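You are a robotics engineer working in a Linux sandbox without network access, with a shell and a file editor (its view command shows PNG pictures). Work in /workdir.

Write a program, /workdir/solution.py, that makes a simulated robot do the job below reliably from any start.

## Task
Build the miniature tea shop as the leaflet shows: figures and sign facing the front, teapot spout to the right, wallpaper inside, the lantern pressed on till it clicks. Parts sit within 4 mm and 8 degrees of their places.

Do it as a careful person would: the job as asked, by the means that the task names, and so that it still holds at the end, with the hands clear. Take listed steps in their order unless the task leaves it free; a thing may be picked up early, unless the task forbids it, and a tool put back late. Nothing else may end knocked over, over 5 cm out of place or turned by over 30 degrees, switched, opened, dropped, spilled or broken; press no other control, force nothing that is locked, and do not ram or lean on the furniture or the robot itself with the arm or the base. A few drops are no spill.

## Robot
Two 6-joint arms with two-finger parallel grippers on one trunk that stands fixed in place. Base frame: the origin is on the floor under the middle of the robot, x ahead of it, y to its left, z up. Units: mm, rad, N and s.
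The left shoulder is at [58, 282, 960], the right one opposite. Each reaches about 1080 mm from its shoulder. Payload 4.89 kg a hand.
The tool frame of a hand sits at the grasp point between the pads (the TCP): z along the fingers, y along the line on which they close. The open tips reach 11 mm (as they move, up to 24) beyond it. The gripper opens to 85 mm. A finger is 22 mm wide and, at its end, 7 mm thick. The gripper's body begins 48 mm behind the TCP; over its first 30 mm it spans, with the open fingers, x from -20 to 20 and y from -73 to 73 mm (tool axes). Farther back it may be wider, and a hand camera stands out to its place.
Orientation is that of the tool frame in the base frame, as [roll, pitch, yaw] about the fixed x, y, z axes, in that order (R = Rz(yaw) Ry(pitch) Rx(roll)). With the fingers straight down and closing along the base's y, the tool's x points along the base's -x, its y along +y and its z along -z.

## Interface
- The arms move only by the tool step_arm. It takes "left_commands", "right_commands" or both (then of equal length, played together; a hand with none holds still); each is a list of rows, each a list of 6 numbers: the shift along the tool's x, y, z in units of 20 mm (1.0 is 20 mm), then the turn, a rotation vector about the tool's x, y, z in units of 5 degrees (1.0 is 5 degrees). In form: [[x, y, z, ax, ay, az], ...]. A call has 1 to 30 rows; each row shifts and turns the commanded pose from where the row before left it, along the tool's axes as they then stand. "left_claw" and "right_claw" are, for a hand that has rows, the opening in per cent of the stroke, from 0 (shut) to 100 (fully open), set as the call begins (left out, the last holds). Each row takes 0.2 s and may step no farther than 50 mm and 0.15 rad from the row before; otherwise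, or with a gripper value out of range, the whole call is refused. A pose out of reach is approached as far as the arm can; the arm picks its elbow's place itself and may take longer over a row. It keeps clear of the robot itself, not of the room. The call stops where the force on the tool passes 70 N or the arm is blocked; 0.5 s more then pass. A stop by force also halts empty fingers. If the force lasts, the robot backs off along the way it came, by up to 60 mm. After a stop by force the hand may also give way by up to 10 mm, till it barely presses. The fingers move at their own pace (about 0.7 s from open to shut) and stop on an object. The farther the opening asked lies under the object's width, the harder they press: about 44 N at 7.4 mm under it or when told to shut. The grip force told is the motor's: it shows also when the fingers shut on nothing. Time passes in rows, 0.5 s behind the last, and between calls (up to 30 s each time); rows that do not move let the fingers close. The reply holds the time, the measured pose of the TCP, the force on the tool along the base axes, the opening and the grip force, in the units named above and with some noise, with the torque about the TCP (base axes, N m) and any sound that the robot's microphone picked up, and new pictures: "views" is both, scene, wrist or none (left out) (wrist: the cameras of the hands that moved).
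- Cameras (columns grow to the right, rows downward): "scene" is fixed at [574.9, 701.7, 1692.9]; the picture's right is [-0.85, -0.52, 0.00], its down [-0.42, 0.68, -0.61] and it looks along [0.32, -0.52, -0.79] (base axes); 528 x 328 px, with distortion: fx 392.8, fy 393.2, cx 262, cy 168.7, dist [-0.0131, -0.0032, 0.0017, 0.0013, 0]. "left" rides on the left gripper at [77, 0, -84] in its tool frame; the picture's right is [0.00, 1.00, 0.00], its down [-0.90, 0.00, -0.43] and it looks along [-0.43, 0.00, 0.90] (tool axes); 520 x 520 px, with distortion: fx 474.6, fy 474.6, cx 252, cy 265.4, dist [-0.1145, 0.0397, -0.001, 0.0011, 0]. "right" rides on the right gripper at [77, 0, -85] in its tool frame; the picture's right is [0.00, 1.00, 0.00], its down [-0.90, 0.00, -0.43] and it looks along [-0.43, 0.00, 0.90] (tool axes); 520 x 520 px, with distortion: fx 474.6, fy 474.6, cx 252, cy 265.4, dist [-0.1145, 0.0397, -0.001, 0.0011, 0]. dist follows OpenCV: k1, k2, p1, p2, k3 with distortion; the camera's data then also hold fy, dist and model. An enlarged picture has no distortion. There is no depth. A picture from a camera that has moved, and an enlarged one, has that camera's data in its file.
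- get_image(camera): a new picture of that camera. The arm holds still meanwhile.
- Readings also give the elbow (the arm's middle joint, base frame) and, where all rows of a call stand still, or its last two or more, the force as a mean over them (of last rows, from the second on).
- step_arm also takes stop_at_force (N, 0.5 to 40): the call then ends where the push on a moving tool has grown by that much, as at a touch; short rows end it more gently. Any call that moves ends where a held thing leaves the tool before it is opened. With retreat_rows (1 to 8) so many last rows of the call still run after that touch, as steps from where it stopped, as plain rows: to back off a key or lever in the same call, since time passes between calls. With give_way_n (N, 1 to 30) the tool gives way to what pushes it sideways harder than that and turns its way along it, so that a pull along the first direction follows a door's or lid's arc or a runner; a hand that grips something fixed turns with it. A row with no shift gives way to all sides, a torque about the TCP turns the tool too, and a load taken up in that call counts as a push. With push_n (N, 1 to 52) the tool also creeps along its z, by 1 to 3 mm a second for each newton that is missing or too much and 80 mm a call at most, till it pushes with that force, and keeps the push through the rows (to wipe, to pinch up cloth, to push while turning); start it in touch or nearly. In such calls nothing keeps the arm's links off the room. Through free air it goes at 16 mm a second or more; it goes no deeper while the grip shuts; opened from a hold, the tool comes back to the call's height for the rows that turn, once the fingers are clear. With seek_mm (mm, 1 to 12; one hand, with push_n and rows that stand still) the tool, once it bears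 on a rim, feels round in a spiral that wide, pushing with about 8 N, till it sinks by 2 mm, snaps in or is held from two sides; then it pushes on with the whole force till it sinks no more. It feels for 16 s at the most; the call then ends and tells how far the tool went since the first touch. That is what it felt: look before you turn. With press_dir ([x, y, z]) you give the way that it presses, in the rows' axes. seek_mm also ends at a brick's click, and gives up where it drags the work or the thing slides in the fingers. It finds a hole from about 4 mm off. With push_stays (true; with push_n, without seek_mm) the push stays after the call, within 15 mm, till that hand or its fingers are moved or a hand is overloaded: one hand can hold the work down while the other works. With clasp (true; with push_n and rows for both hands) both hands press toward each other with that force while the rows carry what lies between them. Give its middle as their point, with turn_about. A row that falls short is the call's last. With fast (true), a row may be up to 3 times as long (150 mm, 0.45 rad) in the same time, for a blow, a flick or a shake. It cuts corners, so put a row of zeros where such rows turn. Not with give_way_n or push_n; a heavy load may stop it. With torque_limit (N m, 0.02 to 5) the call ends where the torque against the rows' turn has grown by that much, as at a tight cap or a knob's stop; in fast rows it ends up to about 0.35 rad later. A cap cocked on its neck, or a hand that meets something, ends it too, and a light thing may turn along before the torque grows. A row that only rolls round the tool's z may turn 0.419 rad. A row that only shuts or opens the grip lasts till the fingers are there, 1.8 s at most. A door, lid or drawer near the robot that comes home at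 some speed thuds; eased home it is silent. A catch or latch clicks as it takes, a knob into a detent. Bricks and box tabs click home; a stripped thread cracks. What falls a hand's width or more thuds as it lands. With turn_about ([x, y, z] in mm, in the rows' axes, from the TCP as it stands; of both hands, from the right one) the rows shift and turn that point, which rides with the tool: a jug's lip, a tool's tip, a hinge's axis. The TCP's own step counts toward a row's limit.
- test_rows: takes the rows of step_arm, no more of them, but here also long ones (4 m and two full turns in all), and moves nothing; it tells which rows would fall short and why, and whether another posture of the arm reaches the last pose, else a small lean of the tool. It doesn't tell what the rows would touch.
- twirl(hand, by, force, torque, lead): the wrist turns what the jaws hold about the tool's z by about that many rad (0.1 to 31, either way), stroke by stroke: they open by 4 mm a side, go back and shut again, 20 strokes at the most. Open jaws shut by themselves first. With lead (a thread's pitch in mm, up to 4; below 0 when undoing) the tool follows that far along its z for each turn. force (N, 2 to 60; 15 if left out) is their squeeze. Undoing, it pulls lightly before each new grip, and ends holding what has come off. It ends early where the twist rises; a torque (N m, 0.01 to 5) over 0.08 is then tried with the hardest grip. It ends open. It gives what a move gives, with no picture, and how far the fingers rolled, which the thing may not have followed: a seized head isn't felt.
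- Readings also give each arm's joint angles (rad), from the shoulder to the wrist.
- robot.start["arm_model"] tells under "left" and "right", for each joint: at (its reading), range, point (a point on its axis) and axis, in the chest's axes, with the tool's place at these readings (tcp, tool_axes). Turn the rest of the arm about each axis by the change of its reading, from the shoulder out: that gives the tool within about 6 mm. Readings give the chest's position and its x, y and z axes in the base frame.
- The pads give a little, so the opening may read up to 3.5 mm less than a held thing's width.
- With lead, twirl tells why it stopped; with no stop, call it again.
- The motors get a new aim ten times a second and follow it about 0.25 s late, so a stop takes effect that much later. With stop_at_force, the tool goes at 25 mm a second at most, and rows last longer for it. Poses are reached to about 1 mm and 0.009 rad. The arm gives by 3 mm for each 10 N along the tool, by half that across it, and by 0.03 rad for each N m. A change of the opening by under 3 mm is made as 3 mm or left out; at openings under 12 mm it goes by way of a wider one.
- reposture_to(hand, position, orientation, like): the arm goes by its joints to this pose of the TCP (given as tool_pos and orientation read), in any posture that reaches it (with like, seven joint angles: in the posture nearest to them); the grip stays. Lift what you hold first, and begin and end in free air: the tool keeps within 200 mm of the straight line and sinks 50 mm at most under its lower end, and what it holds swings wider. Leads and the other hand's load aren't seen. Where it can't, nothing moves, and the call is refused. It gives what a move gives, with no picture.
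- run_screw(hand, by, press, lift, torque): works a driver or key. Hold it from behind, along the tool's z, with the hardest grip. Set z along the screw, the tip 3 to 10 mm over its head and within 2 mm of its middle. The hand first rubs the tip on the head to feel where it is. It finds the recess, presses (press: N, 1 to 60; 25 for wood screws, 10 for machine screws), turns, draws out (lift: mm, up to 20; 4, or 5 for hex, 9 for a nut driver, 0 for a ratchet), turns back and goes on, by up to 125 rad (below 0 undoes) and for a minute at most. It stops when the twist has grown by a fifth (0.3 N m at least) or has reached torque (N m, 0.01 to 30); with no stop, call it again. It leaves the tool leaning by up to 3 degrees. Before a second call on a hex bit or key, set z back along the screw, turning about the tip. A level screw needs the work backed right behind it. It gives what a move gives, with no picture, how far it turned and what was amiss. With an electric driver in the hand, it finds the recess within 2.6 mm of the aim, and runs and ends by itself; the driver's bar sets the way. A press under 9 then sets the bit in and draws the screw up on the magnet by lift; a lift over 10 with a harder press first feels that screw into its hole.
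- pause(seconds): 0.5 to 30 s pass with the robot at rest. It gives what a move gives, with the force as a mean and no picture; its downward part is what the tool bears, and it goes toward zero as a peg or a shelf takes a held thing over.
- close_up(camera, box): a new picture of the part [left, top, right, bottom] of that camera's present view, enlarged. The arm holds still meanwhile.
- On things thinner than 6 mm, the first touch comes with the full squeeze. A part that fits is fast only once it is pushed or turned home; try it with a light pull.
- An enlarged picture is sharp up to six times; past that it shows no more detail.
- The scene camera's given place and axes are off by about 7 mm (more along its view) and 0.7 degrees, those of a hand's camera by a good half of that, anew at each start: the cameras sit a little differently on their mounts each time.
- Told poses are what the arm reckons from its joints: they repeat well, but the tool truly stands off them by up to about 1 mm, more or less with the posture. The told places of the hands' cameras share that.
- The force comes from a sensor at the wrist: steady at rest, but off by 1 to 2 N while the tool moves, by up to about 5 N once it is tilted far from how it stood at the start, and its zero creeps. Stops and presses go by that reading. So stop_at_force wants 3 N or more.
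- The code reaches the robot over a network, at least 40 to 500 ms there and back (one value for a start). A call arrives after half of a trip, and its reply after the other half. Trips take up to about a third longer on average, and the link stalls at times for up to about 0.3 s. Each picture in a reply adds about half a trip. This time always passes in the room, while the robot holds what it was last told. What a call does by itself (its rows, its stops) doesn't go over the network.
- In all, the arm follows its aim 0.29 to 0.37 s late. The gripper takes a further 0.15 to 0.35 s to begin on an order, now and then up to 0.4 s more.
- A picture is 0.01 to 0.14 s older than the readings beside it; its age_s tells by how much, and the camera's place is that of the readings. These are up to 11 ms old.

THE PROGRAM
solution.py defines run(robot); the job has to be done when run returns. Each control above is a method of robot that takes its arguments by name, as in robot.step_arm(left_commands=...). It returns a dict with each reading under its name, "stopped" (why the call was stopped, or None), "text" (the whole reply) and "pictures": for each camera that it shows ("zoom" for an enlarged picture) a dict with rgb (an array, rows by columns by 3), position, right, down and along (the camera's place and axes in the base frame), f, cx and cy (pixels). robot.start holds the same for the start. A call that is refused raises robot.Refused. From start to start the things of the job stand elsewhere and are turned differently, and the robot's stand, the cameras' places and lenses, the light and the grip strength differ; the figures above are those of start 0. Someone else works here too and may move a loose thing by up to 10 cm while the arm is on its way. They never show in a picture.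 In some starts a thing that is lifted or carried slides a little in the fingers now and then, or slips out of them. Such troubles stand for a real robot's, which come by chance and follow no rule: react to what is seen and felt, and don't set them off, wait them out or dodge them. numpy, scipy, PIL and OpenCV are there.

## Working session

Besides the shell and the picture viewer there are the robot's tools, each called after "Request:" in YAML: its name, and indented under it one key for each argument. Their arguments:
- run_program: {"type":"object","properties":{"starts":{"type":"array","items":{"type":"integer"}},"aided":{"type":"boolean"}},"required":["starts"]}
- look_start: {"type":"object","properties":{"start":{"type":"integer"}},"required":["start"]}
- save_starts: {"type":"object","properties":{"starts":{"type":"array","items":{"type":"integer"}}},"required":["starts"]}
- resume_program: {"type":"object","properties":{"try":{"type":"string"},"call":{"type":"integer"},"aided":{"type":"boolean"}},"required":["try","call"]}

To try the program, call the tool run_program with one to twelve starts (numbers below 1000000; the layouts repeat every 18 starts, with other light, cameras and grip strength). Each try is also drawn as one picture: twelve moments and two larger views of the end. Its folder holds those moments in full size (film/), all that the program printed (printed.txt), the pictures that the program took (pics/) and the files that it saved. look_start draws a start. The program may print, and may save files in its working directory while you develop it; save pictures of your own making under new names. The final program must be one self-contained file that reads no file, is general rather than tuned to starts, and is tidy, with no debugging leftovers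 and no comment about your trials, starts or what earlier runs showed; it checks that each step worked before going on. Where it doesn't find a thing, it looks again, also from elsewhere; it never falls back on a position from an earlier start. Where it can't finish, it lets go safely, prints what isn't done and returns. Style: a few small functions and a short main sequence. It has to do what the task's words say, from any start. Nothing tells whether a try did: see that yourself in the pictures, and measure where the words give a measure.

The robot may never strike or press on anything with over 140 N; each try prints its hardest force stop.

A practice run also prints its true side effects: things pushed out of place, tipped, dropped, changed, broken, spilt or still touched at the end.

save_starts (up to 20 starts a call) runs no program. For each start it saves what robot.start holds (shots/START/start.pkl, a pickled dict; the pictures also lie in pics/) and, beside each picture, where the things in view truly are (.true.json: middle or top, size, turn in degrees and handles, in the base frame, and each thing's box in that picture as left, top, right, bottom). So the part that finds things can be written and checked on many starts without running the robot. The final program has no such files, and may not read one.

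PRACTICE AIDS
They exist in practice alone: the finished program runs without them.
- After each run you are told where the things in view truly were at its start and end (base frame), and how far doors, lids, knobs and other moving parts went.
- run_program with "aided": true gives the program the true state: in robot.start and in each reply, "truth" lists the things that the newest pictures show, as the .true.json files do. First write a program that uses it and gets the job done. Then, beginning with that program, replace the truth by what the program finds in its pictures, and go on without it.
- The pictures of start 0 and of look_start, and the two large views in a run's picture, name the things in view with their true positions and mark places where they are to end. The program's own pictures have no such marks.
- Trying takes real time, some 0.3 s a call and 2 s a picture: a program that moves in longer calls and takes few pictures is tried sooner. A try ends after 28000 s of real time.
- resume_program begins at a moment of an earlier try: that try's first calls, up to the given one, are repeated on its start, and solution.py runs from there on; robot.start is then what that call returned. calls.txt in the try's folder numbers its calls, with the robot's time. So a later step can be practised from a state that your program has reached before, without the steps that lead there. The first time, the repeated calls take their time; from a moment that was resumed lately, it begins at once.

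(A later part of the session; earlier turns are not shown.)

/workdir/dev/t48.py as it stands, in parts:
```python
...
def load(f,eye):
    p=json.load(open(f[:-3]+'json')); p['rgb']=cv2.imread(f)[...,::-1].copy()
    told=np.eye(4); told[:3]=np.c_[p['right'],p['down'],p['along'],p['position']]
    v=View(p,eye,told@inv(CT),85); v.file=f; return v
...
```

Request:
run_program:
  starts: [299,300,301,302,303,304,305,306,307,308,314,315]

```text
start 299: the program ran to its end; ended at 2465 s after 900 calls; force stops 0; side effects: none; picture: runs/048_start299/film.png
truly, at the start (base frame, mm): miniature shop floor middle [915.0, 126.0, 755.0], turned -91.0 degrees; miniature dresser middle [886.0, -257.0, 776.0], turned 19.0 degrees; miniature counter middle [996.0, -96.0, 760.0], turned 162.0 degrees; miniature tea urn middle [811.0, -228.0, 767.0], turned -90.0 degrees; miniature teapot middle [887.0, -76.0, 753.0], turned 112.0 degrees; miniature cake middle [975.0, -174.0, 749.0], turned -150.0 degrees; miniature table middle [908.0, -170.0, 758.0], turned 6.0 degrees; miniature stool middle [738.0, -257.0, 753.0], turned -95.0 degrees; miniature stool middle [749.0, 60.0, 753.0], turned -87.0 degrees; miniature plant pot middle [663.0, -20.0, 760.0], turned -71.0 degrees; miniature bush middle [1054.0, -208.0, 762.0], turned -67.0 degrees; miniature lamp post middle [815.0, -127.0, 777.0], turned 133.0 degrees; small cat figure middle [670.0, 84.0, 769.0], turned 127.0 degrees; small frog figure middle [655.0, -150.0, 768.0], turned -89.0 degrees; small rabbit figure middle [737.0, -109.0, 775.0], turned -107.0 degrees; long miniature wall middle [902.0, 485.0, 813.0], turned -107.0 degrees
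truly, at the end (base frame, mm): miniature shop floor middle [795.0, 113.0, 755.0], turned -77.0 degrees; miniature dresser middle [831.0, 201.0, 798.0], turned -77.0 degrees; miniature counter middle [801.0, 114.0, 782.0], turned 103.0 degrees; miniature teapot middle [792.0, 150.0, 806.0], turned -77.0 degrees; miniature cake middle [810.0, 77.0, 802.0], turned 154.0 degrees; miniature table middle [722.0, 159.0, 780.0], turned -76.0 degrees; miniature stool middle [712.0, 204.0, 775.0], turned -178.0 degrees; miniature stool middle [733.0, 115.0, 775.0], turned -162.0 degrees; miniature plant pot middle [745.0, 47.0, 782.0], turned -148.0 degrees; miniature bush middle [746.0, 47.0, 815.0], turned 17.0 degrees; miniature lamp post middle [759.0, -11.0, 799.0], turned 56.0 degrees; small cat figure middle [846.0, 124.0, 791.0], turned -77.0 degrees; small frog figure middle [713.0, 203.0, 808.0], turned -78.0 degrees; small rabbit figure middle [733.0, 115.0, 815.0], turned -77.0 degrees; long miniature wall middle [875.0, 132.0, 811.0], turned -77.0 degrees; short miniature wall middle [807.0, 245.0, 816.0], turned 13.0 degrees
Mishap: the fingers did not close on the counter.
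Mishap: the counter is not where it should be.

start 300: the program ran to its end; ended at 1951 s after 752 calls; force stops 0; side effects: none; picture: runs/048_start300/film.png
truly, at the start (base frame, mm): miniature shop floor middle [903.0, 55.0, 755.0], turned -175.0 degrees; miniature dresser middle [738.0, -434.0, 776.0], turned 26.0 degrees; miniature counter middle [973.0, -154.0, 760.0], turned -99.0 degrees; miniature tea urn middle [647.0, 38.0, 767.0], turned -13.0 degrees; miniature teapot middle [959.0, -251.0, 753.0], turned 140.0 degrees; miniature cake middle [893.0, -293.0, 749.0], turned -73.0 degrees; miniature table middle [807.0, -187.0, 758.0], turned 28.0 degrees; miniature stool middle [701.0, 39.0, 753.0], turned 74.0 degrees; miniature stool middle [810.0, -420.0, 753.0], turned 68.0 degrees; miniature plant pot middle [818.0, -88.0, 760.0], turned -93.0 degrees; miniature bush middle [911.0, -106.0, 762.0], turned -111.0 degrees; miniature lamp post middle [797.0, -355.0, 777.0], turned -83.0 degrees; small cat figure middle [669.0, -144.0, 769.0], turned -89.0 degrees; small frog figure middle [681.0, -200.0, 768.0], turned -90.0 degrees; small rabbit figure middle [650.0, -291.0, 775.0], turned -79.0 degrees; long miniature wall middle [948.0, 400.0, 813.0], turned -99.0 degrees
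truly, at the end (base frame, mm): miniature shop floor middle [797.0, 71.0, 755.0], turned -162.0 degrees; miniature dresser middle [888.0, 43.0, 798.0], turned -162.0 degrees; miniature counter middle [799.0, 65.0, 782.0], turned -162.0 degrees; miniature tea urn middle [738.0, -5.0, 789.0], turned -177.0 degrees; miniature cake middle [762.0, 53.0, 802.0], turned 149.0 degrees; miniature table middle [838.0, 147.0, 780.0], turned -110.0 degrees; miniature stool middle [794.0, 134.0, 775.0], turned -89.0 degrees; miniature stool middle [881.0, 161.0, 775.0], turned -69.0 degrees; miniature plant pot middle [728.0, 116.0, 782.0], turned 135.0 degrees; miniature bush middle [728.0, 116.0, 815.0], turned -14.0 degrees; miniature lamp post middle [671.0, 98.0, 799.0], turned 145.0 degrees; small cat figure middle [813.0, 22.0, 791.0], turned -161.0 degrees; small frog figure middle [882.0, 162.0, 808.0], turned -163.0 degrees; small rabbit figure middle [794.0, 134.0, 815.0], turned -163.0 degrees; long miniature wall middle [823.0, -7.0, 811.0], turned -162.0 degrees; short miniature wall middle [930.0, 70.0, 816.0], turned -72.0 degrees

start 301: the program ran to its end; ended at 1963 s after 702 calls; force stops 0; side effects: none; picture: runs/048_start301/film.png
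truly, at the start (base frame, mm): miniature shop floor middle [857.0, 111.0, 755.0], turned -85.0 degrees; miniature dresser middle [980.0, -302.0, 776.0], turned 123.0 degrees; miniature counter middle [937.0, -82.0, 760.0], turned -176.0 degrees; miniature tea urn middle [805.0, -209.0, 767.0], turned -108.0 degrees; miniature teapot middle [864.0, -141.0, 753.0], turned -94.0 degrees; miniature cake middle [842.0, -433.0, 749.0], turned 69.0 degrees; miniature table middle [1005.0, -162.0, 758.0], turned -85.0 degrees; miniature stool middle [670.0, 49.0, 753.0], turned 25.0 degrees; miniature stool middle [870.0, -350.0, 753.0], turned 172.0 degrees; miniature plant pot middle [730.0, -103.0, 760.0], turned -115.0 degrees; miniature bush middle [715.0, -327.0, 762.0], turned -65.0 degrees; miniature lamp post middle [933.0, -219.0, 777.0], turned 1.0 degrees; small cat figure middle [720.0, -172.0, 769.0], turned -73.0 degrees; small frog figure middle [670.0, -113.0, 768.0], turned -171.0 degrees; small rabbit figure middle [685.0, -254.0, 775.0], turned -170.0 degrees; long miniature wall middle [909.0, 456.0, 813.0], turned -74.0 degrees
truly, at the end (base frame, mm): miniature shop floor middle [787.0, 83.0, 755.0], turned -86.0 degrees; miniature counter middle [793.0, 83.0, 782.0], turned -86.0 degrees; miniature tea urn middle [848.0, 7.0, 789.0], turned 163.0 degrees; miniature teapot middle [791.0, 121.0, 806.0], turned -86.0 degrees; miniature cake middle [796.0, 46.0, 802.0], turned -16.0 degrees; miniature table middle [723.0, 141.0, 780.0], turned -16.0 degrees; miniature stool middle [727.0, 95.0, 775.0], turned -61.0 degrees; miniature stool middle [720.0, 187.0, 775.0], turned 86.0 degrees; miniature plant pot middle [727.0, 27.0, 782.0], turned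 159.0 degrees; miniature bush middle [727.0, 27.0, 815.0], turned -152.0 degrees; miniature lamp post middle [732.0, -33.0, 799.0], turned 155.0 degrees; small cat figure middle [840.0, 87.0, 791.0], turned -86.0 degrees; small frog figure middle [720.0, 187.0, 808.0], turned -86.0 degrees; small rabbit figure middle [727.0, 95.0, 815.0], turned -86.0 degrees; long miniature wall middle [869.0, 89.0, 811.0], turned -86.0 degrees; short miniature wall middle [820.0, 212.0, 816.0], turned 4.0 degrees
Mishap: the urn is not where it was.

start 302: the program ran to its end; ended at 1970 s after 751 calls; force stops 0; side effects: none; picture: runs/048_start302/film.png
truly, at the start (base frame, mm): miniature shop floor middle [818.0, 94.0, 755.0], turned 96.0 degrees; miniature dresser middle [933.0, -306.0, 776.0], turned 46.0 degrees; miniature counter middle [992.0, -185.0, 760.0], turned -167.0 degrees; miniature tea urn middle [965.0, -90.0, 767.0], turned 106.0 degrees; miniature teapot middle [835.0, -213.0, 753.0], turned -113.0 degrees; miniature cake middle [833.0, -377.0, 749.0], turned 146.0 degrees; miniature table middle [1010.0, -310.0, 758.0], turned -117.0 degrees; miniature stool middle [649.0, 76.0, 753.0], turned -119.0 degrees; miniature stool middle [941.0, -367.0, 753.0], turned -3.0 degrees; miniature plant pot middle [805.0, -114.0, 760.0], turned -99.0 degrees; miniature bush middle [730.0, -311.0, 762.0], turned -152.0 degrees; miniature lamp post middle [762.0, -384.0, 777.0], turned -10.0 degrees; small cat figure middle [669.0, -85.0, 769.0], turned -73.0 degrees; small frog figure middle [687.0, -192.0, 768.0], turned -71.0 degrees; small rabbit figure middle [761.0, -184.0, 775.0], turned -117.0 degrees; long miniature wall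 middle [994.0, 439.0, 813.0], turned -83.0 degrees
truly, at the end (base frame, mm): miniature shop floor middle [791.0, 62.0, 755.0], turned 95.0 degrees; miniature dresser middle [744.0, -21.0, 798.0], turned 95.0 degrees; miniature counter middle [785.0, 61.0, 782.0], turned -84.0 degrees; miniature teapot middle [789.0, 24.0, 806.0], turned 95.0 degrees; miniature cake middle [781.0, 100.0, 802.0], turned -80.0 degrees; miniature table middle [856.0, 6.0, 780.0], turned -137.0 degrees; miniature plant pot middle [850.0, 119.0, 782.0], turned -94.0 degrees; miniature bush middle [850.0, 118.0, 815.0], turned 73.0 degrees; miniature lamp post middle [844.0, 179.0, 799.0], turned -145.0 degrees; small cat figure middle [739.0, 57.0, 791.0], turned 96.0 degrees; small frog figure middle [860.0, -40.0, 808.0], turned 94.0 degrees; small rabbit figure middle [851.0, 52.0, 815.0], turned 95.0 degrees; long miniature wall middle [709.0, 54.0, 811.0], turned 95.0 degrees; short miniature wall middle [760.0, -68.0, 816.0], turned -175.0 degrees; short miniature wall middle [738.0, 183.0, 816.0], turned 5.0 degrees; striped awning middle [749.0, 58.0, 879.0], turned 95.0 degrees

start 303: the program ran to its end; ended at 1940 s after 749 calls; force stops 0; side effects: none; picture: runs/048_start303/film.png
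truly, at the start (base frame, mm): miniature shop floor middle [876.0, 155.0, 755.0], turned -89.0 degrees; miniature dresser middle [1000.0, -32.0, 776.0], turned -148.0 degrees; miniature counter middle [983.0, -134.0, 760.0], turned 1.0 degrees; miniature tea urn middle [1067.0, 250.0, 767.0], turned 123.0 degrees; miniature teapot middle [837.0, -153.0, 753.0], turned -102.0 degrees; miniature cake middle [983.0, -226.0, 749.0], turned -135.0 degrees; miniature table middle [805.0, -282.0, 758.0], turned -125.0 degrees; miniature stool middle [1038.0, -242.0, 753.0], turned -55.0 degrees; miniature stool middle [672.0, 100.0, 753.0], turned 92.0 degrees; miniature plant pot middle [848.0, -68.0, 760.0], turned -83.0 degrees; miniature bush middle [775.0, -91.0, 762.0], turned 67.0 degrees; miniature lamp post middle [874.0, -283.0, 777.0], turned 4.0 degrees; small cat figure middle [697.0, 17.0, 769.0], turned -91.0 degrees; small frog figure middle [664.0, -45.0, 768.0], turned -65.0 degrees; small rabbit figure middle [674.0, -233.0, 775.0], turned -86.0 degrees; long miniature wall middle [933.0, 522.0, 813.0], turned -78.0 degrees
truly, at the end (base frame, mm): miniature shop floor middle [806.0, 112.0, 755.0], turned -75.0 degrees; miniature dresser middle [838.0, 201.0, 798.0], turned -75.0 degrees; miniature counter middle [812.0, 114.0, 782.0], turned 105.0 degrees; miniature tea urn middle [880.0, 49.0, 789.0], turned 2.0 degrees; miniature teapot middle [802.0, 151.0, 806.0], turned -74.0 degrees; miniature cake middle [822.0, 77.0, 802.0], turned 180.0 degrees; miniature table middle [731.0, 156.0, 780.0], turned 160.0 degrees; miniature stool middle [719.0, 200.0, 775.0], turned 31.0 degrees; miniature stool middle [744.0, 112.0, 775.0], turned 17.0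 degrees; miniature plant pot middle [758.0, 44.0, 782.0], turned -158.0 degrees; miniature bush middle [758.0, 45.0, 815.0], turned -27.0 degrees; miniature lamp post middle [774.0, -13.0, 799.0], turned -70.0 degrees; small cat figure middle [856.0, 126.0, 791.0], turned -75.0 degrees; small frog figure middle [719.0, 200.0, 808.0], turned -76.0 degrees; small rabbit figure middle [744.0, 112.0, 815.0], turned -75.0 degrees; long miniature wall middle [885.0, 133.0, 811.0], turned -75.0 degrees

start 304: the program ran to its end; ended at 1760 s after 715 calls; force stops 0; side effects: none; picture: runs/048_start304/film.png
truly, at the start (base frame, mm): miniature shop floor middle [858.0, 55.0, 755.0], turned -29.0 degrees; miniature dresser middle [765.0, -415.0, 776.0], turned -15.0 degrees; miniature counter middle [983.0, -269.0, 760.0], turned -89.0 degrees; miniature tea urn middle [633.0, -47.0, 767.0], turned -43.0 degrees; miniature teapot middle [912.0, -226.0, 753.0], turned 64.0 degrees; miniature cake middle [981.0, -387.0, 749.0], turned 69.0 degrees; miniature table middle [995.0, -143.0, 758.0], turned 18.0 degrees; miniature stool middle [896.0, -403.0, 753.0], turned -135.0 degrees; miniature stool middle [786.0, -328.0, 753.0], turned -78.0 degrees; miniature plant pot middle [841.0, -154.0, 760.0], turned -116.0 degrees; miniature bush middle [867.0, -486.0, 762.0], turned 17.0 degrees; miniature lamp post middle [845.0, -315.0, 777.0], turned 59.0 degrees; small cat figure middle [744.0, -223.0, 769.0], turned -62.0 degrees; small frog figure middle [681.0, -141.0, 768.0], turned 111.0 degrees; small rabbit figure middle [688.0, -292.0, 775.0], turned -79.0 degrees; long miniature wall middle [959.0, 371.0, 813.0], turned -87.0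 degrees
truly, at the end (base frame, mm): miniature shop floor middle [768.0, 100.0, 755.0], turned -1.0 degrees; miniature dresser middle [691.0, 157.0, 798.0], turned -1.0 degrees; miniature counter middle [768.0, 106.0, 782.0], turned -1.0 degrees; miniature tea urn middle [849.0, 153.0, 789.0], turned -46.0 degrees; miniature teapot middle [731.0, 107.0, 806.0], turned -1.0 degrees; miniature cake middle [807.0, 106.0, 802.0], turned 103.0 degrees; miniature table middle [706.0, 42.0, 780.0], turned 172.0 degrees; miniature stool middle [659.0, 42.0, 775.0], turned -137.0 degrees; miniature stool middle [751.0, 41.0, 775.0], turned -79.0 degrees; miniature plant pot middle [820.0, 35.0, 782.0], turned -117.0 degrees; miniature bush middle [820.0, 36.0, 815.0], turned 16.0 degrees; miniature lamp post middle [879.0, 34.0, 799.0], turned -82.0 degrees; small cat figure middle [769.0, 152.0, 791.0], turned 1.0 degrees; small frog figure middle [659.0, 43.0, 808.0], turned -2.0 degrees; small rabbit figure middle [751.0, 41.0, 815.0], turned -2.0 degrees; long miniature wall middle [770.0, 182.0, 811.0], turned -1.0 degrees

start 305: the program ran to its end; ended at 2016 s after 775 calls; force stops 0; side effects: none; picture: runs/048_start305/film.png
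truly, at the start (base frame, mm): miniature shop floor middle [827.0, 21.0, 755.0], turned -12.0 degrees; miniature dresser middle [910.0, -367.0, 776.0], turned 105.0 degrees; miniature counter middle [950.0, -209.0, 760.0], turned -85.0 degrees; miniature tea urn middle [633.0, -65.0, 767.0], turned -125.0 degrees; miniature teapot middle [754.0, -167.0, 753.0], turned -103.0 degrees; miniature cake middle [1033.0, -251.0, 749.0], turned -153.0 degrees; miniature table middle [1037.0, -94.0, 758.0], turned 117.0 degrees; miniature stool middle [646.0, -369.0, 753.0], turned 169.0 degrees; miniature stool middle [798.0, -306.0, 753.0], turned -78.0 degrees; miniature plant pot middle [833.0, -176.0, 760.0], turned -108.0 degrees; miniature bush middle [630.0, 64.0, 762.0], turned 107.0 degrees; miniature lamp post middle [701.0, -449.0, 777.0], turned -35.0 degrees; small cat figure middle [794.0, -253.0, 769.0], turned -69.0 degrees; small frog figure middle [695.0, -214.0, 768.0], turned -77.0 degrees; small rabbit figure middle [656.0, -294.0, 775.0], turned 172.0 degrees; long miniature wall middle [980.0, 357.0, 813.0], turned -112.0 degrees
truly, at the end (base frame, mm): miniature shop floor middle [756.0, 68.0, 755.0], turned 4.0 degrees; miniature dresser middle [675.0, 117.0, 798.0], turned 4.0 degrees; miniature counter middle [756.0, 73.0, 782.0], turned 4.0 degrees; miniature tea urn middle [833.0, 127.0, 789.0], turned -167.0 degrees; miniature teapot middle [718.0, 71.0, 806.0], turned 3.0 degrees; miniature cake middle [793.0, 75.0, 802.0], turned 141.0 degrees; miniature table middle [698.0, 4.0, 780.0], turned -9.0 degrees; miniature stool middle [652.0, 1.0, 775.0], turned 176.0 degrees; miniature stool middle [744.0, 7.0, 775.0], turned -71.0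 degrees; miniature plant pot middle [813.0, 7.0, 782.0], turned -104.0 degrees; miniature bush middle [813.0, 7.0, 815.0], turned 109.0 degrees; miniature lamp post middle [872.0, 10.0, 799.0], turned 134.0 degrees; small cat figure middle [753.0, 120.0, 791.0], turned 4.0 degrees; small frog figure middle [652.0, 1.0, 808.0], turned 2.0 degrees; small rabbit figure middle [745.0, 7.0, 815.0], turned 2.0 degrees; long miniature wall middle [752.0, 150.0, 811.0], turned 3.0 degrees
Mishap: the cake is not where it was.

start 306: the program ran to its end; ended at 2645 s after 988 calls; force stops 0; side effects: none; picture: runs/048_start306/film.png
truly, at the start (base frame, mm): miniature shop floor middle [908.0, 104.0, 755.0], turned -88.0 degrees; miniature dresser middle [1075.0, -378.0, 776.0], turned -174.0 degrees; miniature counter middle [1048.0, -241.0, 760.0], turned 111.0 degrees; miniature tea urn middle [807.0, -168.0, 767.0], turned 126.0 degrees; miniature teapot middle [817.0, -86.0, 753.0], turned -88.0 degrees; miniature cake middle [880.0, -304.0, 749.0], turned 0.0 degrees; miniature table middle [961.0, -322.0, 758.0], turned 159.0 degrees; miniature stool middle [697.0, 80.0, 753.0], turned 8.0 degrees; miniature stool middle [749.0, -43.0, 753.0], turned 151.0 degrees; miniature plant pot middle [760.0, -108.0, 760.0], turned -93.0 degrees; miniature bush middle [970.0, -137.0, 762.0], turned -139.0 degrees; miniature lamp post middle [780.0, -332.0, 777.0], turned -126.0 degrees; small cat figure middle [692.0, -22.0, 769.0], turned -93.0 degrees; small frog figure middle [722.0, -167.0, 768.0], turned 19.0 degrees; small rabbit figure middle [676.0, -278.0, 775.0], turned -70.0 degrees; long miniature wall middle [1005.0, 434.0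, 813.0], turned -103.0 degrees
truly, at the end (base frame, mm): miniature shop floor middle [759.0, 148.0, 755.0], turned -88.0 degrees; miniature dresser middle [811.0, 228.0, 798.0], turned -87.0 degrees; miniature counter middle [766.0, 148.0, 782.0], turned 92.0 degrees; miniature tea urn middle [817.0, 70.0, 789.0], turned 44.0 degrees; miniature teapot middle [764.0, 186.0, 806.0], turned -87.0 degrees; miniature cake middle [767.0, 110.0, 802.0], turned -88.0 degrees; miniature table middle [697.0, 207.0, 780.0], turned -37.0 degrees; miniature stool middle [695.0, 253.0, 775.0], turned -80.0 degrees; miniature stool middle [698.0, 161.0, 775.0], turned 62.0 degrees; miniature plant pot middle [697.0, 93.0, 782.0], turned 180.0 degrees; miniature bush middle [697.0, 93.0, 815.0], turned -27.0 degrees; miniature lamp post middle [700.0, 33.0, 799.0], turned 146.0 degrees; small cat figure middle [812.0, 150.0, 791.0], turned -87.0 degrees; small frog figure middle [695.0, 252.0, 808.0], turned -90.0 degrees; small rabbit figure middle [699.0, 161.0, 815.0], turned -88.0 degrees; long miniature wall middle [841.0, 151.0, 811.0], turned -88.0 degrees
Mishap: the cat is not where it was.
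Mishap: the counter slipped out of the fingers.

start 307: the program ran to its end; ended at 1843 s after 756 calls; force stops 0; side effects: none; picture: runs/048_start307/film.png
truly, at the start (base frame, mm): miniature shop floor middle [864.0, -40.0, 755.0], turned -87.0 degrees; miniature dresser middle [978.0, -270.0, 776.0], turned -6.0 degrees; miniature counter middle [789.0, -408.0, 760.0], turned 88.0 degrees; miniature tea urn middle [669.0, -155.0, 767.0], turned 8.0 degrees; miniature teapot middle [830.0, -254.0, 753.0], turned -104.0 degrees; miniature cake middle [730.0, -289.0, 749.0], turned -94.0 degrees; miniature table middle [985.0, -381.0, 758.0], turned 101.0 degrees; miniature stool middle [903.0, -330.0, 753.0], turned -38.0 degrees; miniature stool middle [883.0, -530.0, 753.0], turned -144.0 degrees; miniature plant pot middle [765.0, -228.0, 760.0], turned 98.0 degrees; miniature bush middle [717.0, 52.0, 762.0], turned 6.0 degrees; miniature lamp post middle [914.0, -221.0, 777.0], turned 27.0 degrees; small cat figure middle [664.0, -228.0, 769.0], turned -72.0 degrees; small frog figure middle [668.0, -296.0, 768.0], turned -100.0 degrees; small rabbit figure middle [673.0, -411.0, 775.0], turned -68.0 degrees; long miniature wall middle [1029.0, 269.0, 813.0], turned -86.0 degrees
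truly, at the end (base frame, mm): miniature shop floor middle [755.0, -40.0, 755.0], turned -87.0 degrees; miniature counter middle [761.0, -39.0, 782.0], turned -87.0 degrees; miniature teapot middle [759.0, -1.0, 806.0], turned -87.0 degrees; miniature cake middle [763.0, -78.0, 802.0], turned 179.0 degrees; miniature table middle [691.0, 19.0, 780.0], turned -126.0 degrees; miniature stool middle [694.0, -27.0, 775.0], turned -126.0 degrees; miniature stool middle [689.0, 65.0, 775.0], turned 129.0 degrees; miniature plant pot middle [693.0, -95.0, 782.0], turned 18.0 degrees; miniature bush middle [693.0, -95.0, 815.0], turned -76.0 degrees; miniature lamp post middle [696.0, -155.0, 799.0], turned -60.0 degrees; small cat figure middle [806.0, -38.0, 791.0], turned -86.0 degrees; small frog figure middle [689.0, 65.0, 808.0], turned -88.0 degrees; small rabbit figure middle [694.0, -27.0, 815.0], turned -89.0 degrees; long miniature wall middle [836.0, -37.0, 811.0], turned -87.0 degrees; short miniature wall middle [790.0, 88.0, 816.0], turned 3.0 degrees; short miniature wall middle [803.0, -164.0, 816.0], turned -177.0 degrees

start 308: the program ran to its end; ended at 1763 s after 731 calls; force stops 0; side effects: none; picture: runs/048_start308/film.png
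truly, at the start (base frame, mm): miniature shop floor middle [820.0, 47.0, 755.0], turned -30.0 degrees; miniature dresser middle [664.0, -407.0, 776.0], turned 6.0 degrees; miniature counter middle [995.0, -298.0, 760.0], turned 78.0 degrees; miniature tea urn middle [903.0, -366.0, 767.0], turned 113.0 degrees; miniature teapot middle [926.0, -166.0, 753.0], turned -65.0 degrees; miniature cake middle [827.0, -453.0, 749.0], turned -62.0 degrees; miniature table middle [857.0, -157.0, 758.0], turned -60.0 degrees; miniature stool middle [818.0, -312.0, 753.0], turned -89.0 degrees; miniature stool middle [836.0, -239.0, 753.0], turned -71.0 degrees; miniature plant pot middle [756.0, -203.0, 760.0], turned -114.0 degrees; miniature bush middle [919.0, -296.0, 762.0], turned 67.0 degrees; miniature lamp post middle [758.0, -421.0, 777.0], turned 115.0 degrees; small cat figure middle [658.0, -149.0, 769.0], turned 58.0 degrees; small frog figure middle [674.0, -264.0, 768.0], turned -92.0 degrees; small rabbit figure middle [676.0, -345.0, 775.0], turned -133.0 degrees; long miniature wall middle [984.0, 417.0, 813.0], turned -80.0 degrees
truly, at the end (base frame, mm): miniature shop floor middle [792.0, 106.0, 755.0], turned -2.0 degrees; miniature dresser middle [716.0, 163.0, 798.0], turned -2.0 degrees; miniature counter middle [792.0, 112.0, 782.0], turned -2.0 degrees; miniature tea urn middle [874.0, 157.0, 789.0], turned -103.0 degrees; miniature teapot middle [754.0, 114.0, 806.0], turned -2.0 degrees; miniature cake middle [830.0, 110.0, 802.0], turned 161.0 degrees; miniature table middle [728.0, 48.0, 780.0], turned -61.0 degrees; miniature stool middle [682.0, 50.0, 775.0], turned -74.0 degrees; miniature plant pot middle [842.0, 40.0, 782.0], turned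 35.0 degrees; miniature bush middle [842.0, 40.0, 815.0], turned 139.0 degrees; miniature lamp post middle [902.0, 38.0, 799.0], turned -28.0 degrees; small cat figure middle [794.0, 158.0, 791.0], turned -2.0 degrees; small frog figure middle [682.0, 50.0, 808.0], turned -4.0 degrees; small rabbit figure middle [774.0, 47.0, 815.0], turned -3.0 degrees; long miniature wall middle [795.0, 188.0, 811.0], turned -2.0 degrees; short miniature wall middle [667.0, 153.0, 816.0], turned 88.0 degrees

start 314: the program ran to its end; ended at 2257 s after 817 calls; force stops 0; side effects: none; picture: runs/048_start314/film.png
truly, at the start (base frame, mm): miniature shop floor middle [883.0, 47.0, 755.0], turned -88.0 degrees; miniature dresser middle [891.0, -352.0, 776.0], turned -160.0 degrees; miniature counter middle [849.0, -467.0, 760.0], turned -56.0 degrees; miniature tea urn middle [857.0, -161.0, 767.0], turned -23.0 degrees; miniature teapot middle [888.0, -232.0, 753.0], turned -80.0 degrees; miniature cake middle [1023.0, -88.0, 749.0], turned 79.0 degrees; miniature table middle [984.0, -161.0, 758.0], turned 86.0 degrees; miniature stool middle [718.0, -222.0, 753.0], turned -167.0 degrees; miniature stool middle [774.0, -268.0, 753.0], turned -16.0 degrees; miniature plant pot middle [794.0, -183.0, 760.0], turned -9.0 degrees; miniature bush middle [1011.0, -248.0, 762.0], turned 141.0 degrees; miniature lamp post middle [734.0, -27.0, 777.0], turned -98.0 degrees; small cat figure middle [668.0, -104.0, 769.0], turned -76.0 degrees; small frog figure middle [658.0, -189.0, 768.0], turned -116.0 degrees; small rabbit figure middle [756.0, -388.0, 775.0], turned -67.0 degrees; long miniature wall middle [995.0, 374.0, 813.0], turned -95.0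 degrees
truly, at the end (base frame, mm): miniature shop floor middle [743.0, 76.0, 755.0], turned -88.0 degrees; miniature counter middle [749.0, 77.0, 782.0], turned 92.0 degrees; miniature teapot middle [748.0, 115.0, 806.0], turned -88.0 degrees; miniature cake middle [751.0, 39.0, 802.0], turned 141.0 degrees; miniature table middle [680.0, 137.0, 780.0], turned -166.0 degrees; miniature stool middle [682.0, 90.0, 775.0], turned 89.0 degrees; miniature stool middle [680.0, 182.0, 775.0], turned -104.0 degrees; miniature plant pot middle [681.0, 22.0, 782.0], turned -98.0 degrees; miniature bush middle [681.0, 22.0, 815.0], turned -112.0 degrees; miniature lamp post middle [683.0, -38.0, 799.0], turned 174.0 degrees; small frog figure middle [679.0, 182.0, 808.0], turned -89.0 degrees; small rabbit figure middle [682.0, 91.0, 815.0], turned -89.0 degrees; long miniature wall middle [825.0, 80.0, 811.0], turned -88.0 degrees; short miniature wall middle [781.0, 204.0, 816.0], turned 2.0 degrees; short miniature wall middle [789.0, -48.0, 816.0], turned -178.0 degrees; striped awning middle [785.0, 77.0, 879.0], turned 92.0 degrees
Mishap: the counter is not where it was.
Mishap: the right hand was stopped on its way (stopped in row 6 (right hand): the held thing left the tool; the commanded pose is now the measured one).

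start 315: the program ran to its end; ended at 2159 s after 830 calls; force stops 0; side effects: none; picture: runs/048_start315/film.png
truly, at the start (base frame, mm): miniature shop floor middle [889.0, -6.0, 755.0], turned -91.0 degrees; miniature dresser middle [830.0, -489.0, 776.0], turned 76.0 degrees; miniature counter middle [739.0, -524.0, 760.0], turned -79.0 degrees; miniature tea urn middle [674.0, -129.0, 767.0], turned 170.0 degrees; miniature teapot middle [877.0, -269.0, 753.0], turned -81.0 degrees; miniature cake middle [980.0, -302.0, 749.0], turned -17.0 degrees; miniature table middle [733.0, 26.0, 758.0], turned 125.0 degrees; miniature stool middle [904.0, -213.0, 753.0], turned 67.0 degrees; miniature stool middle [743.0, -411.0, 753.0], turned -160.0 degrees; miniature plant pot middle [755.0, -209.0, 760.0], turned -87.0 degrees; miniature bush middle [666.0, -38.0, 762.0], turned -20.0 degrees; miniature lamp post middle [892.0, -344.0, 777.0], turned -158.0 degrees; small cat figure middle [801.0, -305.0, 769.0], turned -79.0 degrees; small frog figure middle [680.0, -306.0, 768.0], turned -79.0 degrees; small rabbit figure middle [665.0, -374.0, 775.0], turned -80.0 degrees; long miniature wall middle [1003.0, 312.0, 813.0], turned -91.0 degrees
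truly, at the end (base frame, mm): miniature shop floor middle [762.0, 8.0, 755.0], turned -91.0 degrees; miniature counter middle [767.0, 8.0, 782.0], turned 89.0 degrees; miniature teapot middle [768.0, 46.0, 806.0], turned -91.0 degrees; miniature cake middle [766.0, -30.0, 802.0], turned 107.0 degrees; miniature table middle [703.0, 71.0, 780.0], turned 35.0 degrees; miniature stool middle [702.0, 25.0, 775.0], turned -19.0 degrees; miniature stool middle [704.0, 117.0, 775.0], turned 110.0 degrees; miniature plant pot middle [697.0, -43.0, 782.0], turned -178.0 degrees; miniature bush middle [697.0, -43.0, 815.0], turned -110.0 degrees; miniature lamp post middle [696.0, -103.0, 799.0], turned 111.0 degrees; small frog figure middle [704.0, 118.0, 808.0], turned -92.0 degrees; small rabbit figure middle [703.0, 24.0, 815.0], turned -92.0 degrees; long miniature wall middle [844.0, 6.0, 811.0], turned -91.0 degrees; short miniature wall middle [806.0, 133.0, 816.0], turned -1.0 degrees; short miniature wall middle [802.0, -119.0, 816.0], turned 179.0 degrees; striped awning middle [804.0, 6.0, 879.0], turned -91.0 degrees
```

```bash
cd /workdir; cmp solution.py tmp/solution_048.py && echo same; cat dev/fin.py; ls runs/048_start314 runs/048_start314/film; cd dev; python fin.py 048
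```

```text
same
import sys,glob,cv2,numpy as np
# fin.py RUN : of the last four hand pictures the one that shows most of the shop's inside
ims=[]
for d in sorted(sum([glob.glob(f'/workdir/runs/{p}*') for p in sys.argv[1:]],[])):
    fs=sorted(glob.glob(d+'/pics/*.png'),key=lambda f:int(f.split('/')[-1].split('_')[0]))[-4:]
    def score(im):
        h,s,v=cv2.cvtColor(im,cv2.COLOR_BGR2HSV).transpose(2,0,1); return ((h>75)&(h<112)&(s>70)&(v>50)).sum()
    im=max(map(cv2.imread,fs),key=score)[::-1,::-1][40:500,30:490]
    im=cv2.resize(im,(390,390),interpolation=cv2.INTER_AREA); cv2.putText(im,d[-3:],(3,14),0,.5,(0,255,255),1); ims.append(im)
while len(ims)%4: ims.append(ims[0]*0)
cv2.imwrite('/workdir/tmp/a.png',np.vstack([np.hstack(ims[i:i+4]) for i in range(0,len(ims),4)]))
runs/048_start314:
calls.txt
film
film.png
pics
printed.txt
solution.py

runs/048_start314/film:
00_0s.png
01_65s.png
02_128s.png
03_218s.png
04_376s.png
05_522s.png
06_808s.png
07_1132s.png
08_1401s.png
09_1637s.png
10_2022s.png
11_2257s.png
```

View /workdir/tmp/a.png

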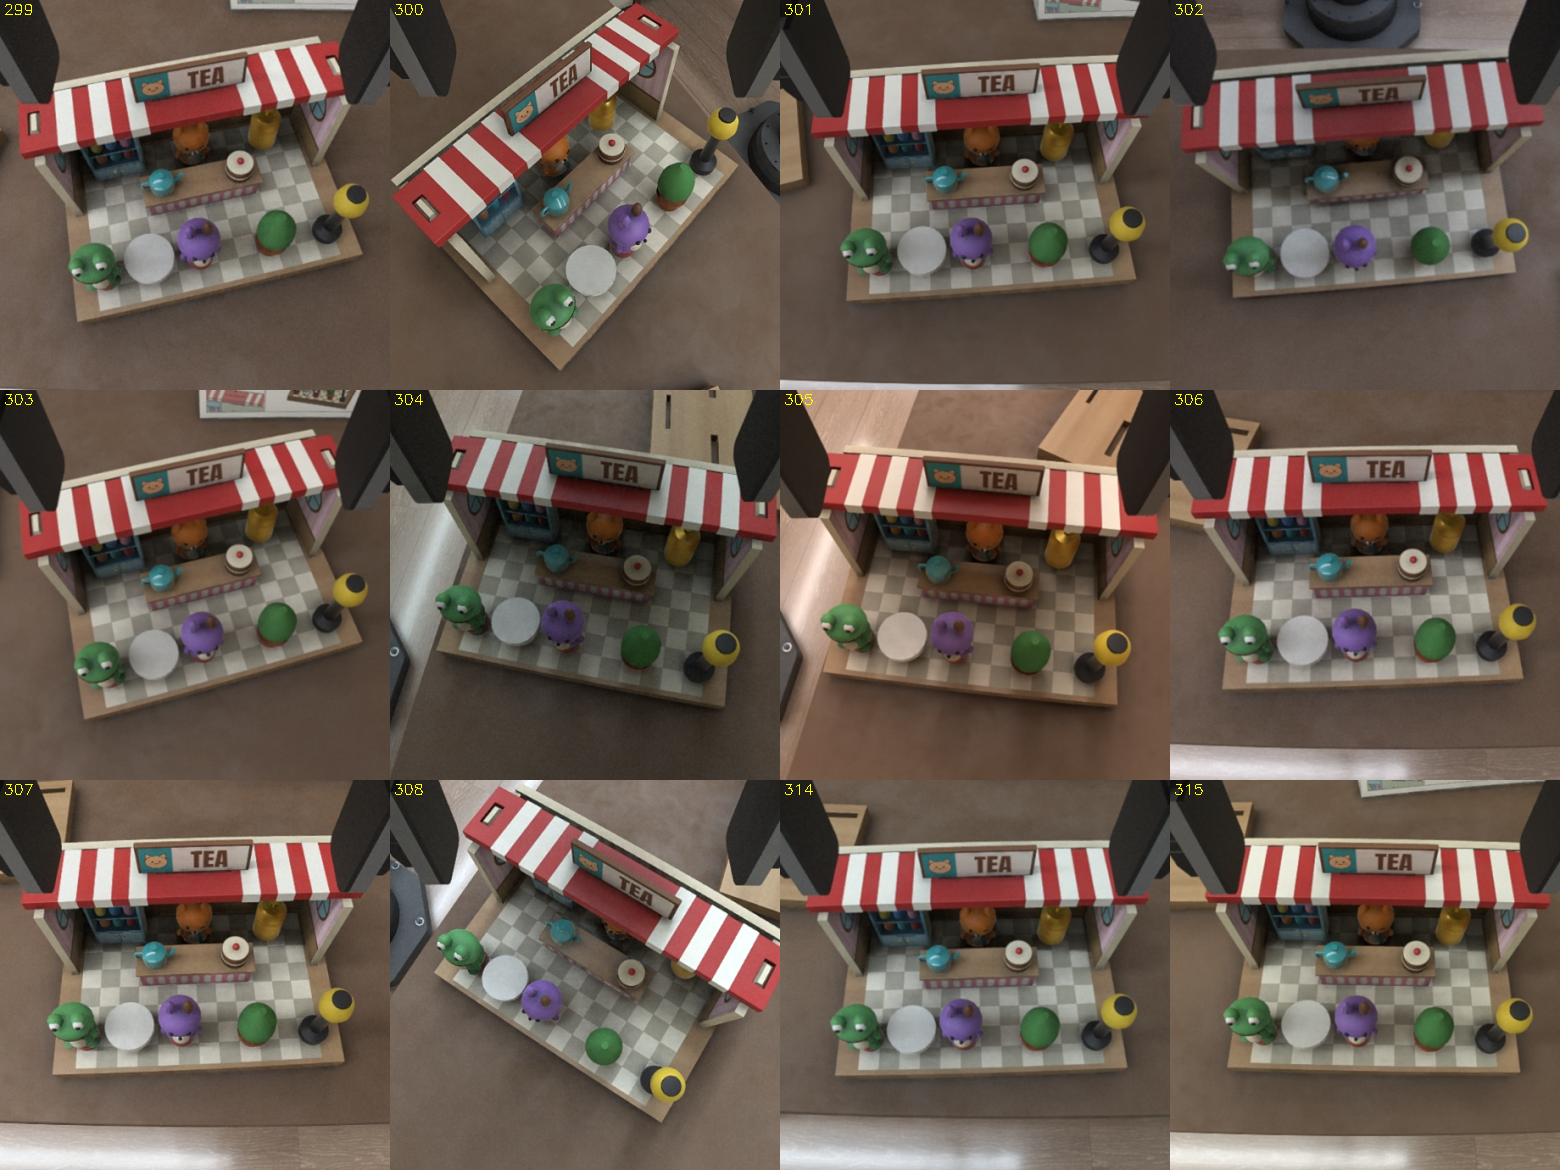

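```bash
cd /workdir; for d in runs/048_*; do echo "== $d: $(grep -ci 'click\|snap' $d/calls.txt) $(grep -ci thud $d/calls.txt)"; cat $d/printed.txt; done; head -5 runs/048_start314/calls.txt | cut -c1-250; grep -n -i "left the tool\|thud" runs/048_*/calls.txt | cut -c1-300
cat > tmp/chk048.py <<'EOF'
import numpy as np
seat=dict(dresser=(-78,55,798),counter=(0,6,782),urn=(80,54,789),teapot=(-38,6,806),cake=(38,6,802),table=(-62,-60,780),s1=(-108,-60,775),s2=(-16,-60,775),pot=(52,-64,782),bush=(52,-64,815),post=(112,-64,799),cat=(0,52,791),frog=(-108,-60,808),rabbit=(-16,-60,815),long=(0,82,811),w1=(-126,42,816),w2=(126,42,816),awning=(0,42,879))
D={299:"795 113 -77;dresser 831 201;counter 801 114;teapot 792 150;cake 810 77;table 722 159;s1 712 204;s2 733 115;pot 745 47;bush 746 47;post 759 -11;cat 846 124;frog 713 203;rabbit 733 115;long 875 132;w1 807 245",
300:"797 71 -162;dresser 888 43;counter 799 65;urn 738 -5;cake 762 53;table 838 147;s2 794 134;s1 881 161;pot 728 116;bush 728 116;post 671 98;cat 813 22;frog 882 162;rabbit 794 134;long 823 -7;w1 930 70",
301:"787 83 -86;counter 793 83;urn 848 7;teapot 791 121;cake 796 46;table 723 141;s2 727 95;s1 720 187;pot 727 27;bush 727 27;post 732 -33;cat 840 87;frog 720 187;rabbit 727 95;long 869 89;w1 820 212",
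302:"791 62 95;dresser 744 -21;counter 785 61;teapot 789 24;cake 781 100;table 856 6;pot 850 119;bush 850 118;post 844 179;cat 739 57;frog 860 -40;rabbit 851 52;long 709 54;w1 760 -68;w2 738 183;awning 749 58",
303:"806 112 -75;dresser 838 201;counter 812 114;urn 880 49;teapot 802 151;cake 822 77;table 731 156;s1 719 200;s2 744 112;pot 758 44;bush 758 45;post 774 -13;cat 856 126;frog 719 200;rabbit 744 112;long 885 133",
304:"768 100 -1;dresser 691 157;counter 768 106;urn 849 153;teapot 731 107;cake 807 106;table 706 42;s1 659 42;s2 751 41;pot 820 35;bush 820 36;post 879 34;cat 769 152;frog 659 43;rabbit 751 41;long 770 182",
305:"756 68 4;dresser 675 117;counter 756 73;urn 833 127;teapot 718 71;cake 793 75;table 698 4;s1 652 1;s2 744 7;pot 813 7;bush 813 7;post 872 10;cat 753 120;frog 652 1;rabbit 745 7;long 752 150",
306:"759 148 -88;dresser 811 228;counter 766 148;urn 817 70;teapot 764 186;cake 767 110;table 697 207;s1 695 253;s2 698 161;pot 697 93;bush 697 93;post 700 33;cat 812 150;frog 695 252;rabbit 699 161;long 841 151",
307:"755 -40 -87;counter 761 -39;teapot 759 -1;cake 763 -78;table 691 19;s2 694 -27;s1 689 65;pot 693 -95;bush 693 -95;post 696 -155;cat 806 -38;frog 689 65;rabbit 694 -27;long 836 -37;w1 790 88;w2 803 -164",
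308:"792 106 -2;dresser 716 163;counter 792 112;urn 874 157;teapot 754 114;cake 830 110;table 728 48;s1 682 50;pot 842 40;bush 842 40;post 902 38;cat 794 158;frog 682 50;rabbit 774 47;long 795 188;w1 667 153",
314:"743 76 -88;counter 749 77;teapot 748 115;cake 751 39;table 680 137;s2 682 90;s1 680 182;pot 681 22;bush 681 22;post 683 -38;frog 679 182;rabbit 682 91;long 825 80;w1 781 204;w2 789 -48;awning 785 77",
315:"762 8 -91;counter 767 8;teapot 768 46;cake 766 -30;table 703 71;s2 702 25;s1 704 117;pot 697 -43;bush 697 -43;post 696 -103;frog 704 118;rabbit 703 24;long 844 6;w1 806 133;w2 802 -119;awning 804 6"}
for n,s in D.items():
    f,*r=s.split(';'); x,y,a=map(float,f.split()); a=np.radians(a); R=np.array([[np.cos(a),-np.sin(a)],[np.sin(a),np.cos(a)]])
    e={k:np.linalg.norm(R@seat[k][:2]+(x,y)-(float(u),float(v))) for k,u,v in map(str.split,r)}
    k=max(e,key=e.get); print(n,'worst',k,round(e[k],1))
EOF
python tmp/chk048.py
```

```text
== runs/048_start299: 0 0
Mishap: the fingers did not close on the counter.
Mishap: the counter is not where it should be.
== runs/048_start300: 0 0
== runs/048_start301: 0 0
Mishap: the urn is not where it was.
== runs/048_start302: 0 0
== runs/048_start303: 0 0
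== runs/048_start304: 0 0
== runs/048_start305: 0 0
Mishap: the cake is not where it was.
== runs/048_start306: 0 0
Mishap: the cat is not where it was.
Mishap: the counter slipped out of the fingers.
== runs/048_start307: 0 0
== runs/048_start308: 0 0
== runs/048_start314: 0 0
Mishap: the counter is not where it was.
Mishap: the right hand was stopped on its way (stopped in row 6 (right hand): the held thing left the tool; the commanded pose is now the measured one).
== runs/048_start315: 0 0
1 4.3 s step_arm
2 11.3 s step_arm
3 11.6 s get_image
4 15.2 s step_arm
5 15.5 s get_image
299 worst bush 1.9
300 worst s2 1.0
301 worst urn 1.6
302 worst bush 1.4
303 worst s1 1.3
304 worst bush 1.4
305 worst post 2.0
306 worst frog 1.9
307 worst long 1.6
308 worst w1 0.8
314 worst table 1.4
315 worst cake 1.3
```

View /workdir/runs/048_start314/film.png

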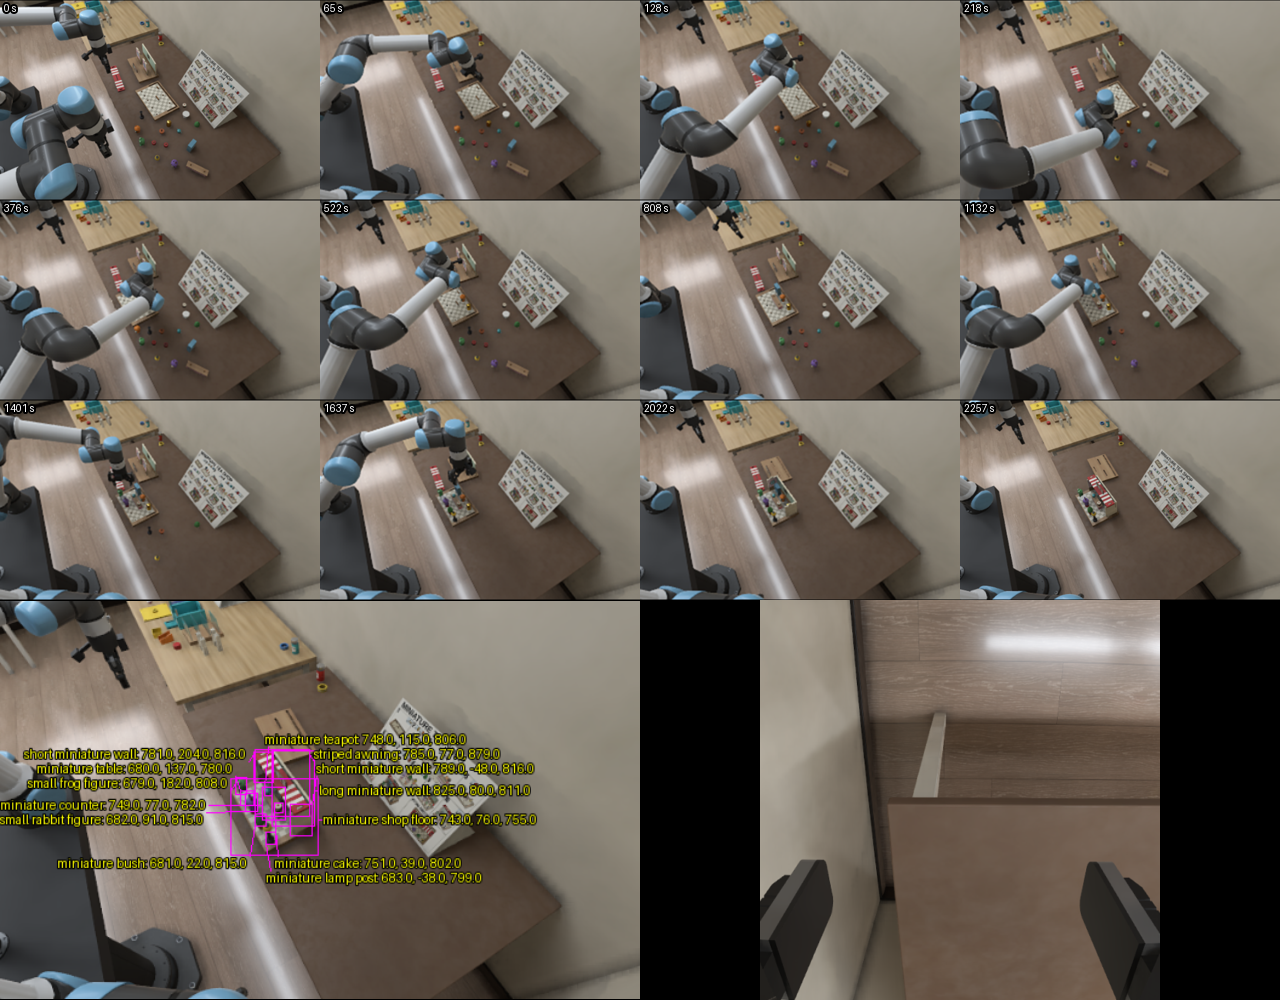

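```bash
cd /workdir/dev; cat > t66.py <<'EOF'
# pictures round each overview that follows a mishap
import glob,json,cv2,numpy as np
rows=[]
for n in (299,306,314):
    d=f'/workdir/runs/048_start{n}'
    fs=[f for f in sorted(glob.glob(d+'/pics/*.png'),key=lambda f:int(f.split('/')[-1].split('_')[0])) if '/000_' not in f]
    P=[np.array(json.load(open(f[:-3]+'json'))['position']) for f in fs]
    idx=[i for i,p in enumerate(P) if i and np.linalg.norm(p-P[0])<8]
    print(n,len(fs),[fs[i].split('/')[-1] for i in idx])
    for i in idx[:-1]:
        ims=[]
        for j in (i-2,i-1,i,i+1,i+6,i+7,i+8,i+10):
            im=cv2.resize(cv2.imread(fs[j]),(200,200),interpolation=cv2.INTER_AREA); cv2.putText(im,f'{n} '+fs[j].split('/')[-1][:5],(3,14),0,.45,(0,255,255),1); ims.append(im)
        rows.append(np.hstack(ims))
cv2.imwrite('/workdir/tmp/b.png',np.vstack(rows))
EOF
python t66.py
```

```text
299 232 ['096_right.png', '261_right.png', '353_right.png', '771_right.png']
306 261 ['082_right.png', '193_right.png', '365_right.png', '827_right.png']
314 217 ['091_right.png', '241_right.png', '296_right.png', '646_right.png']
```

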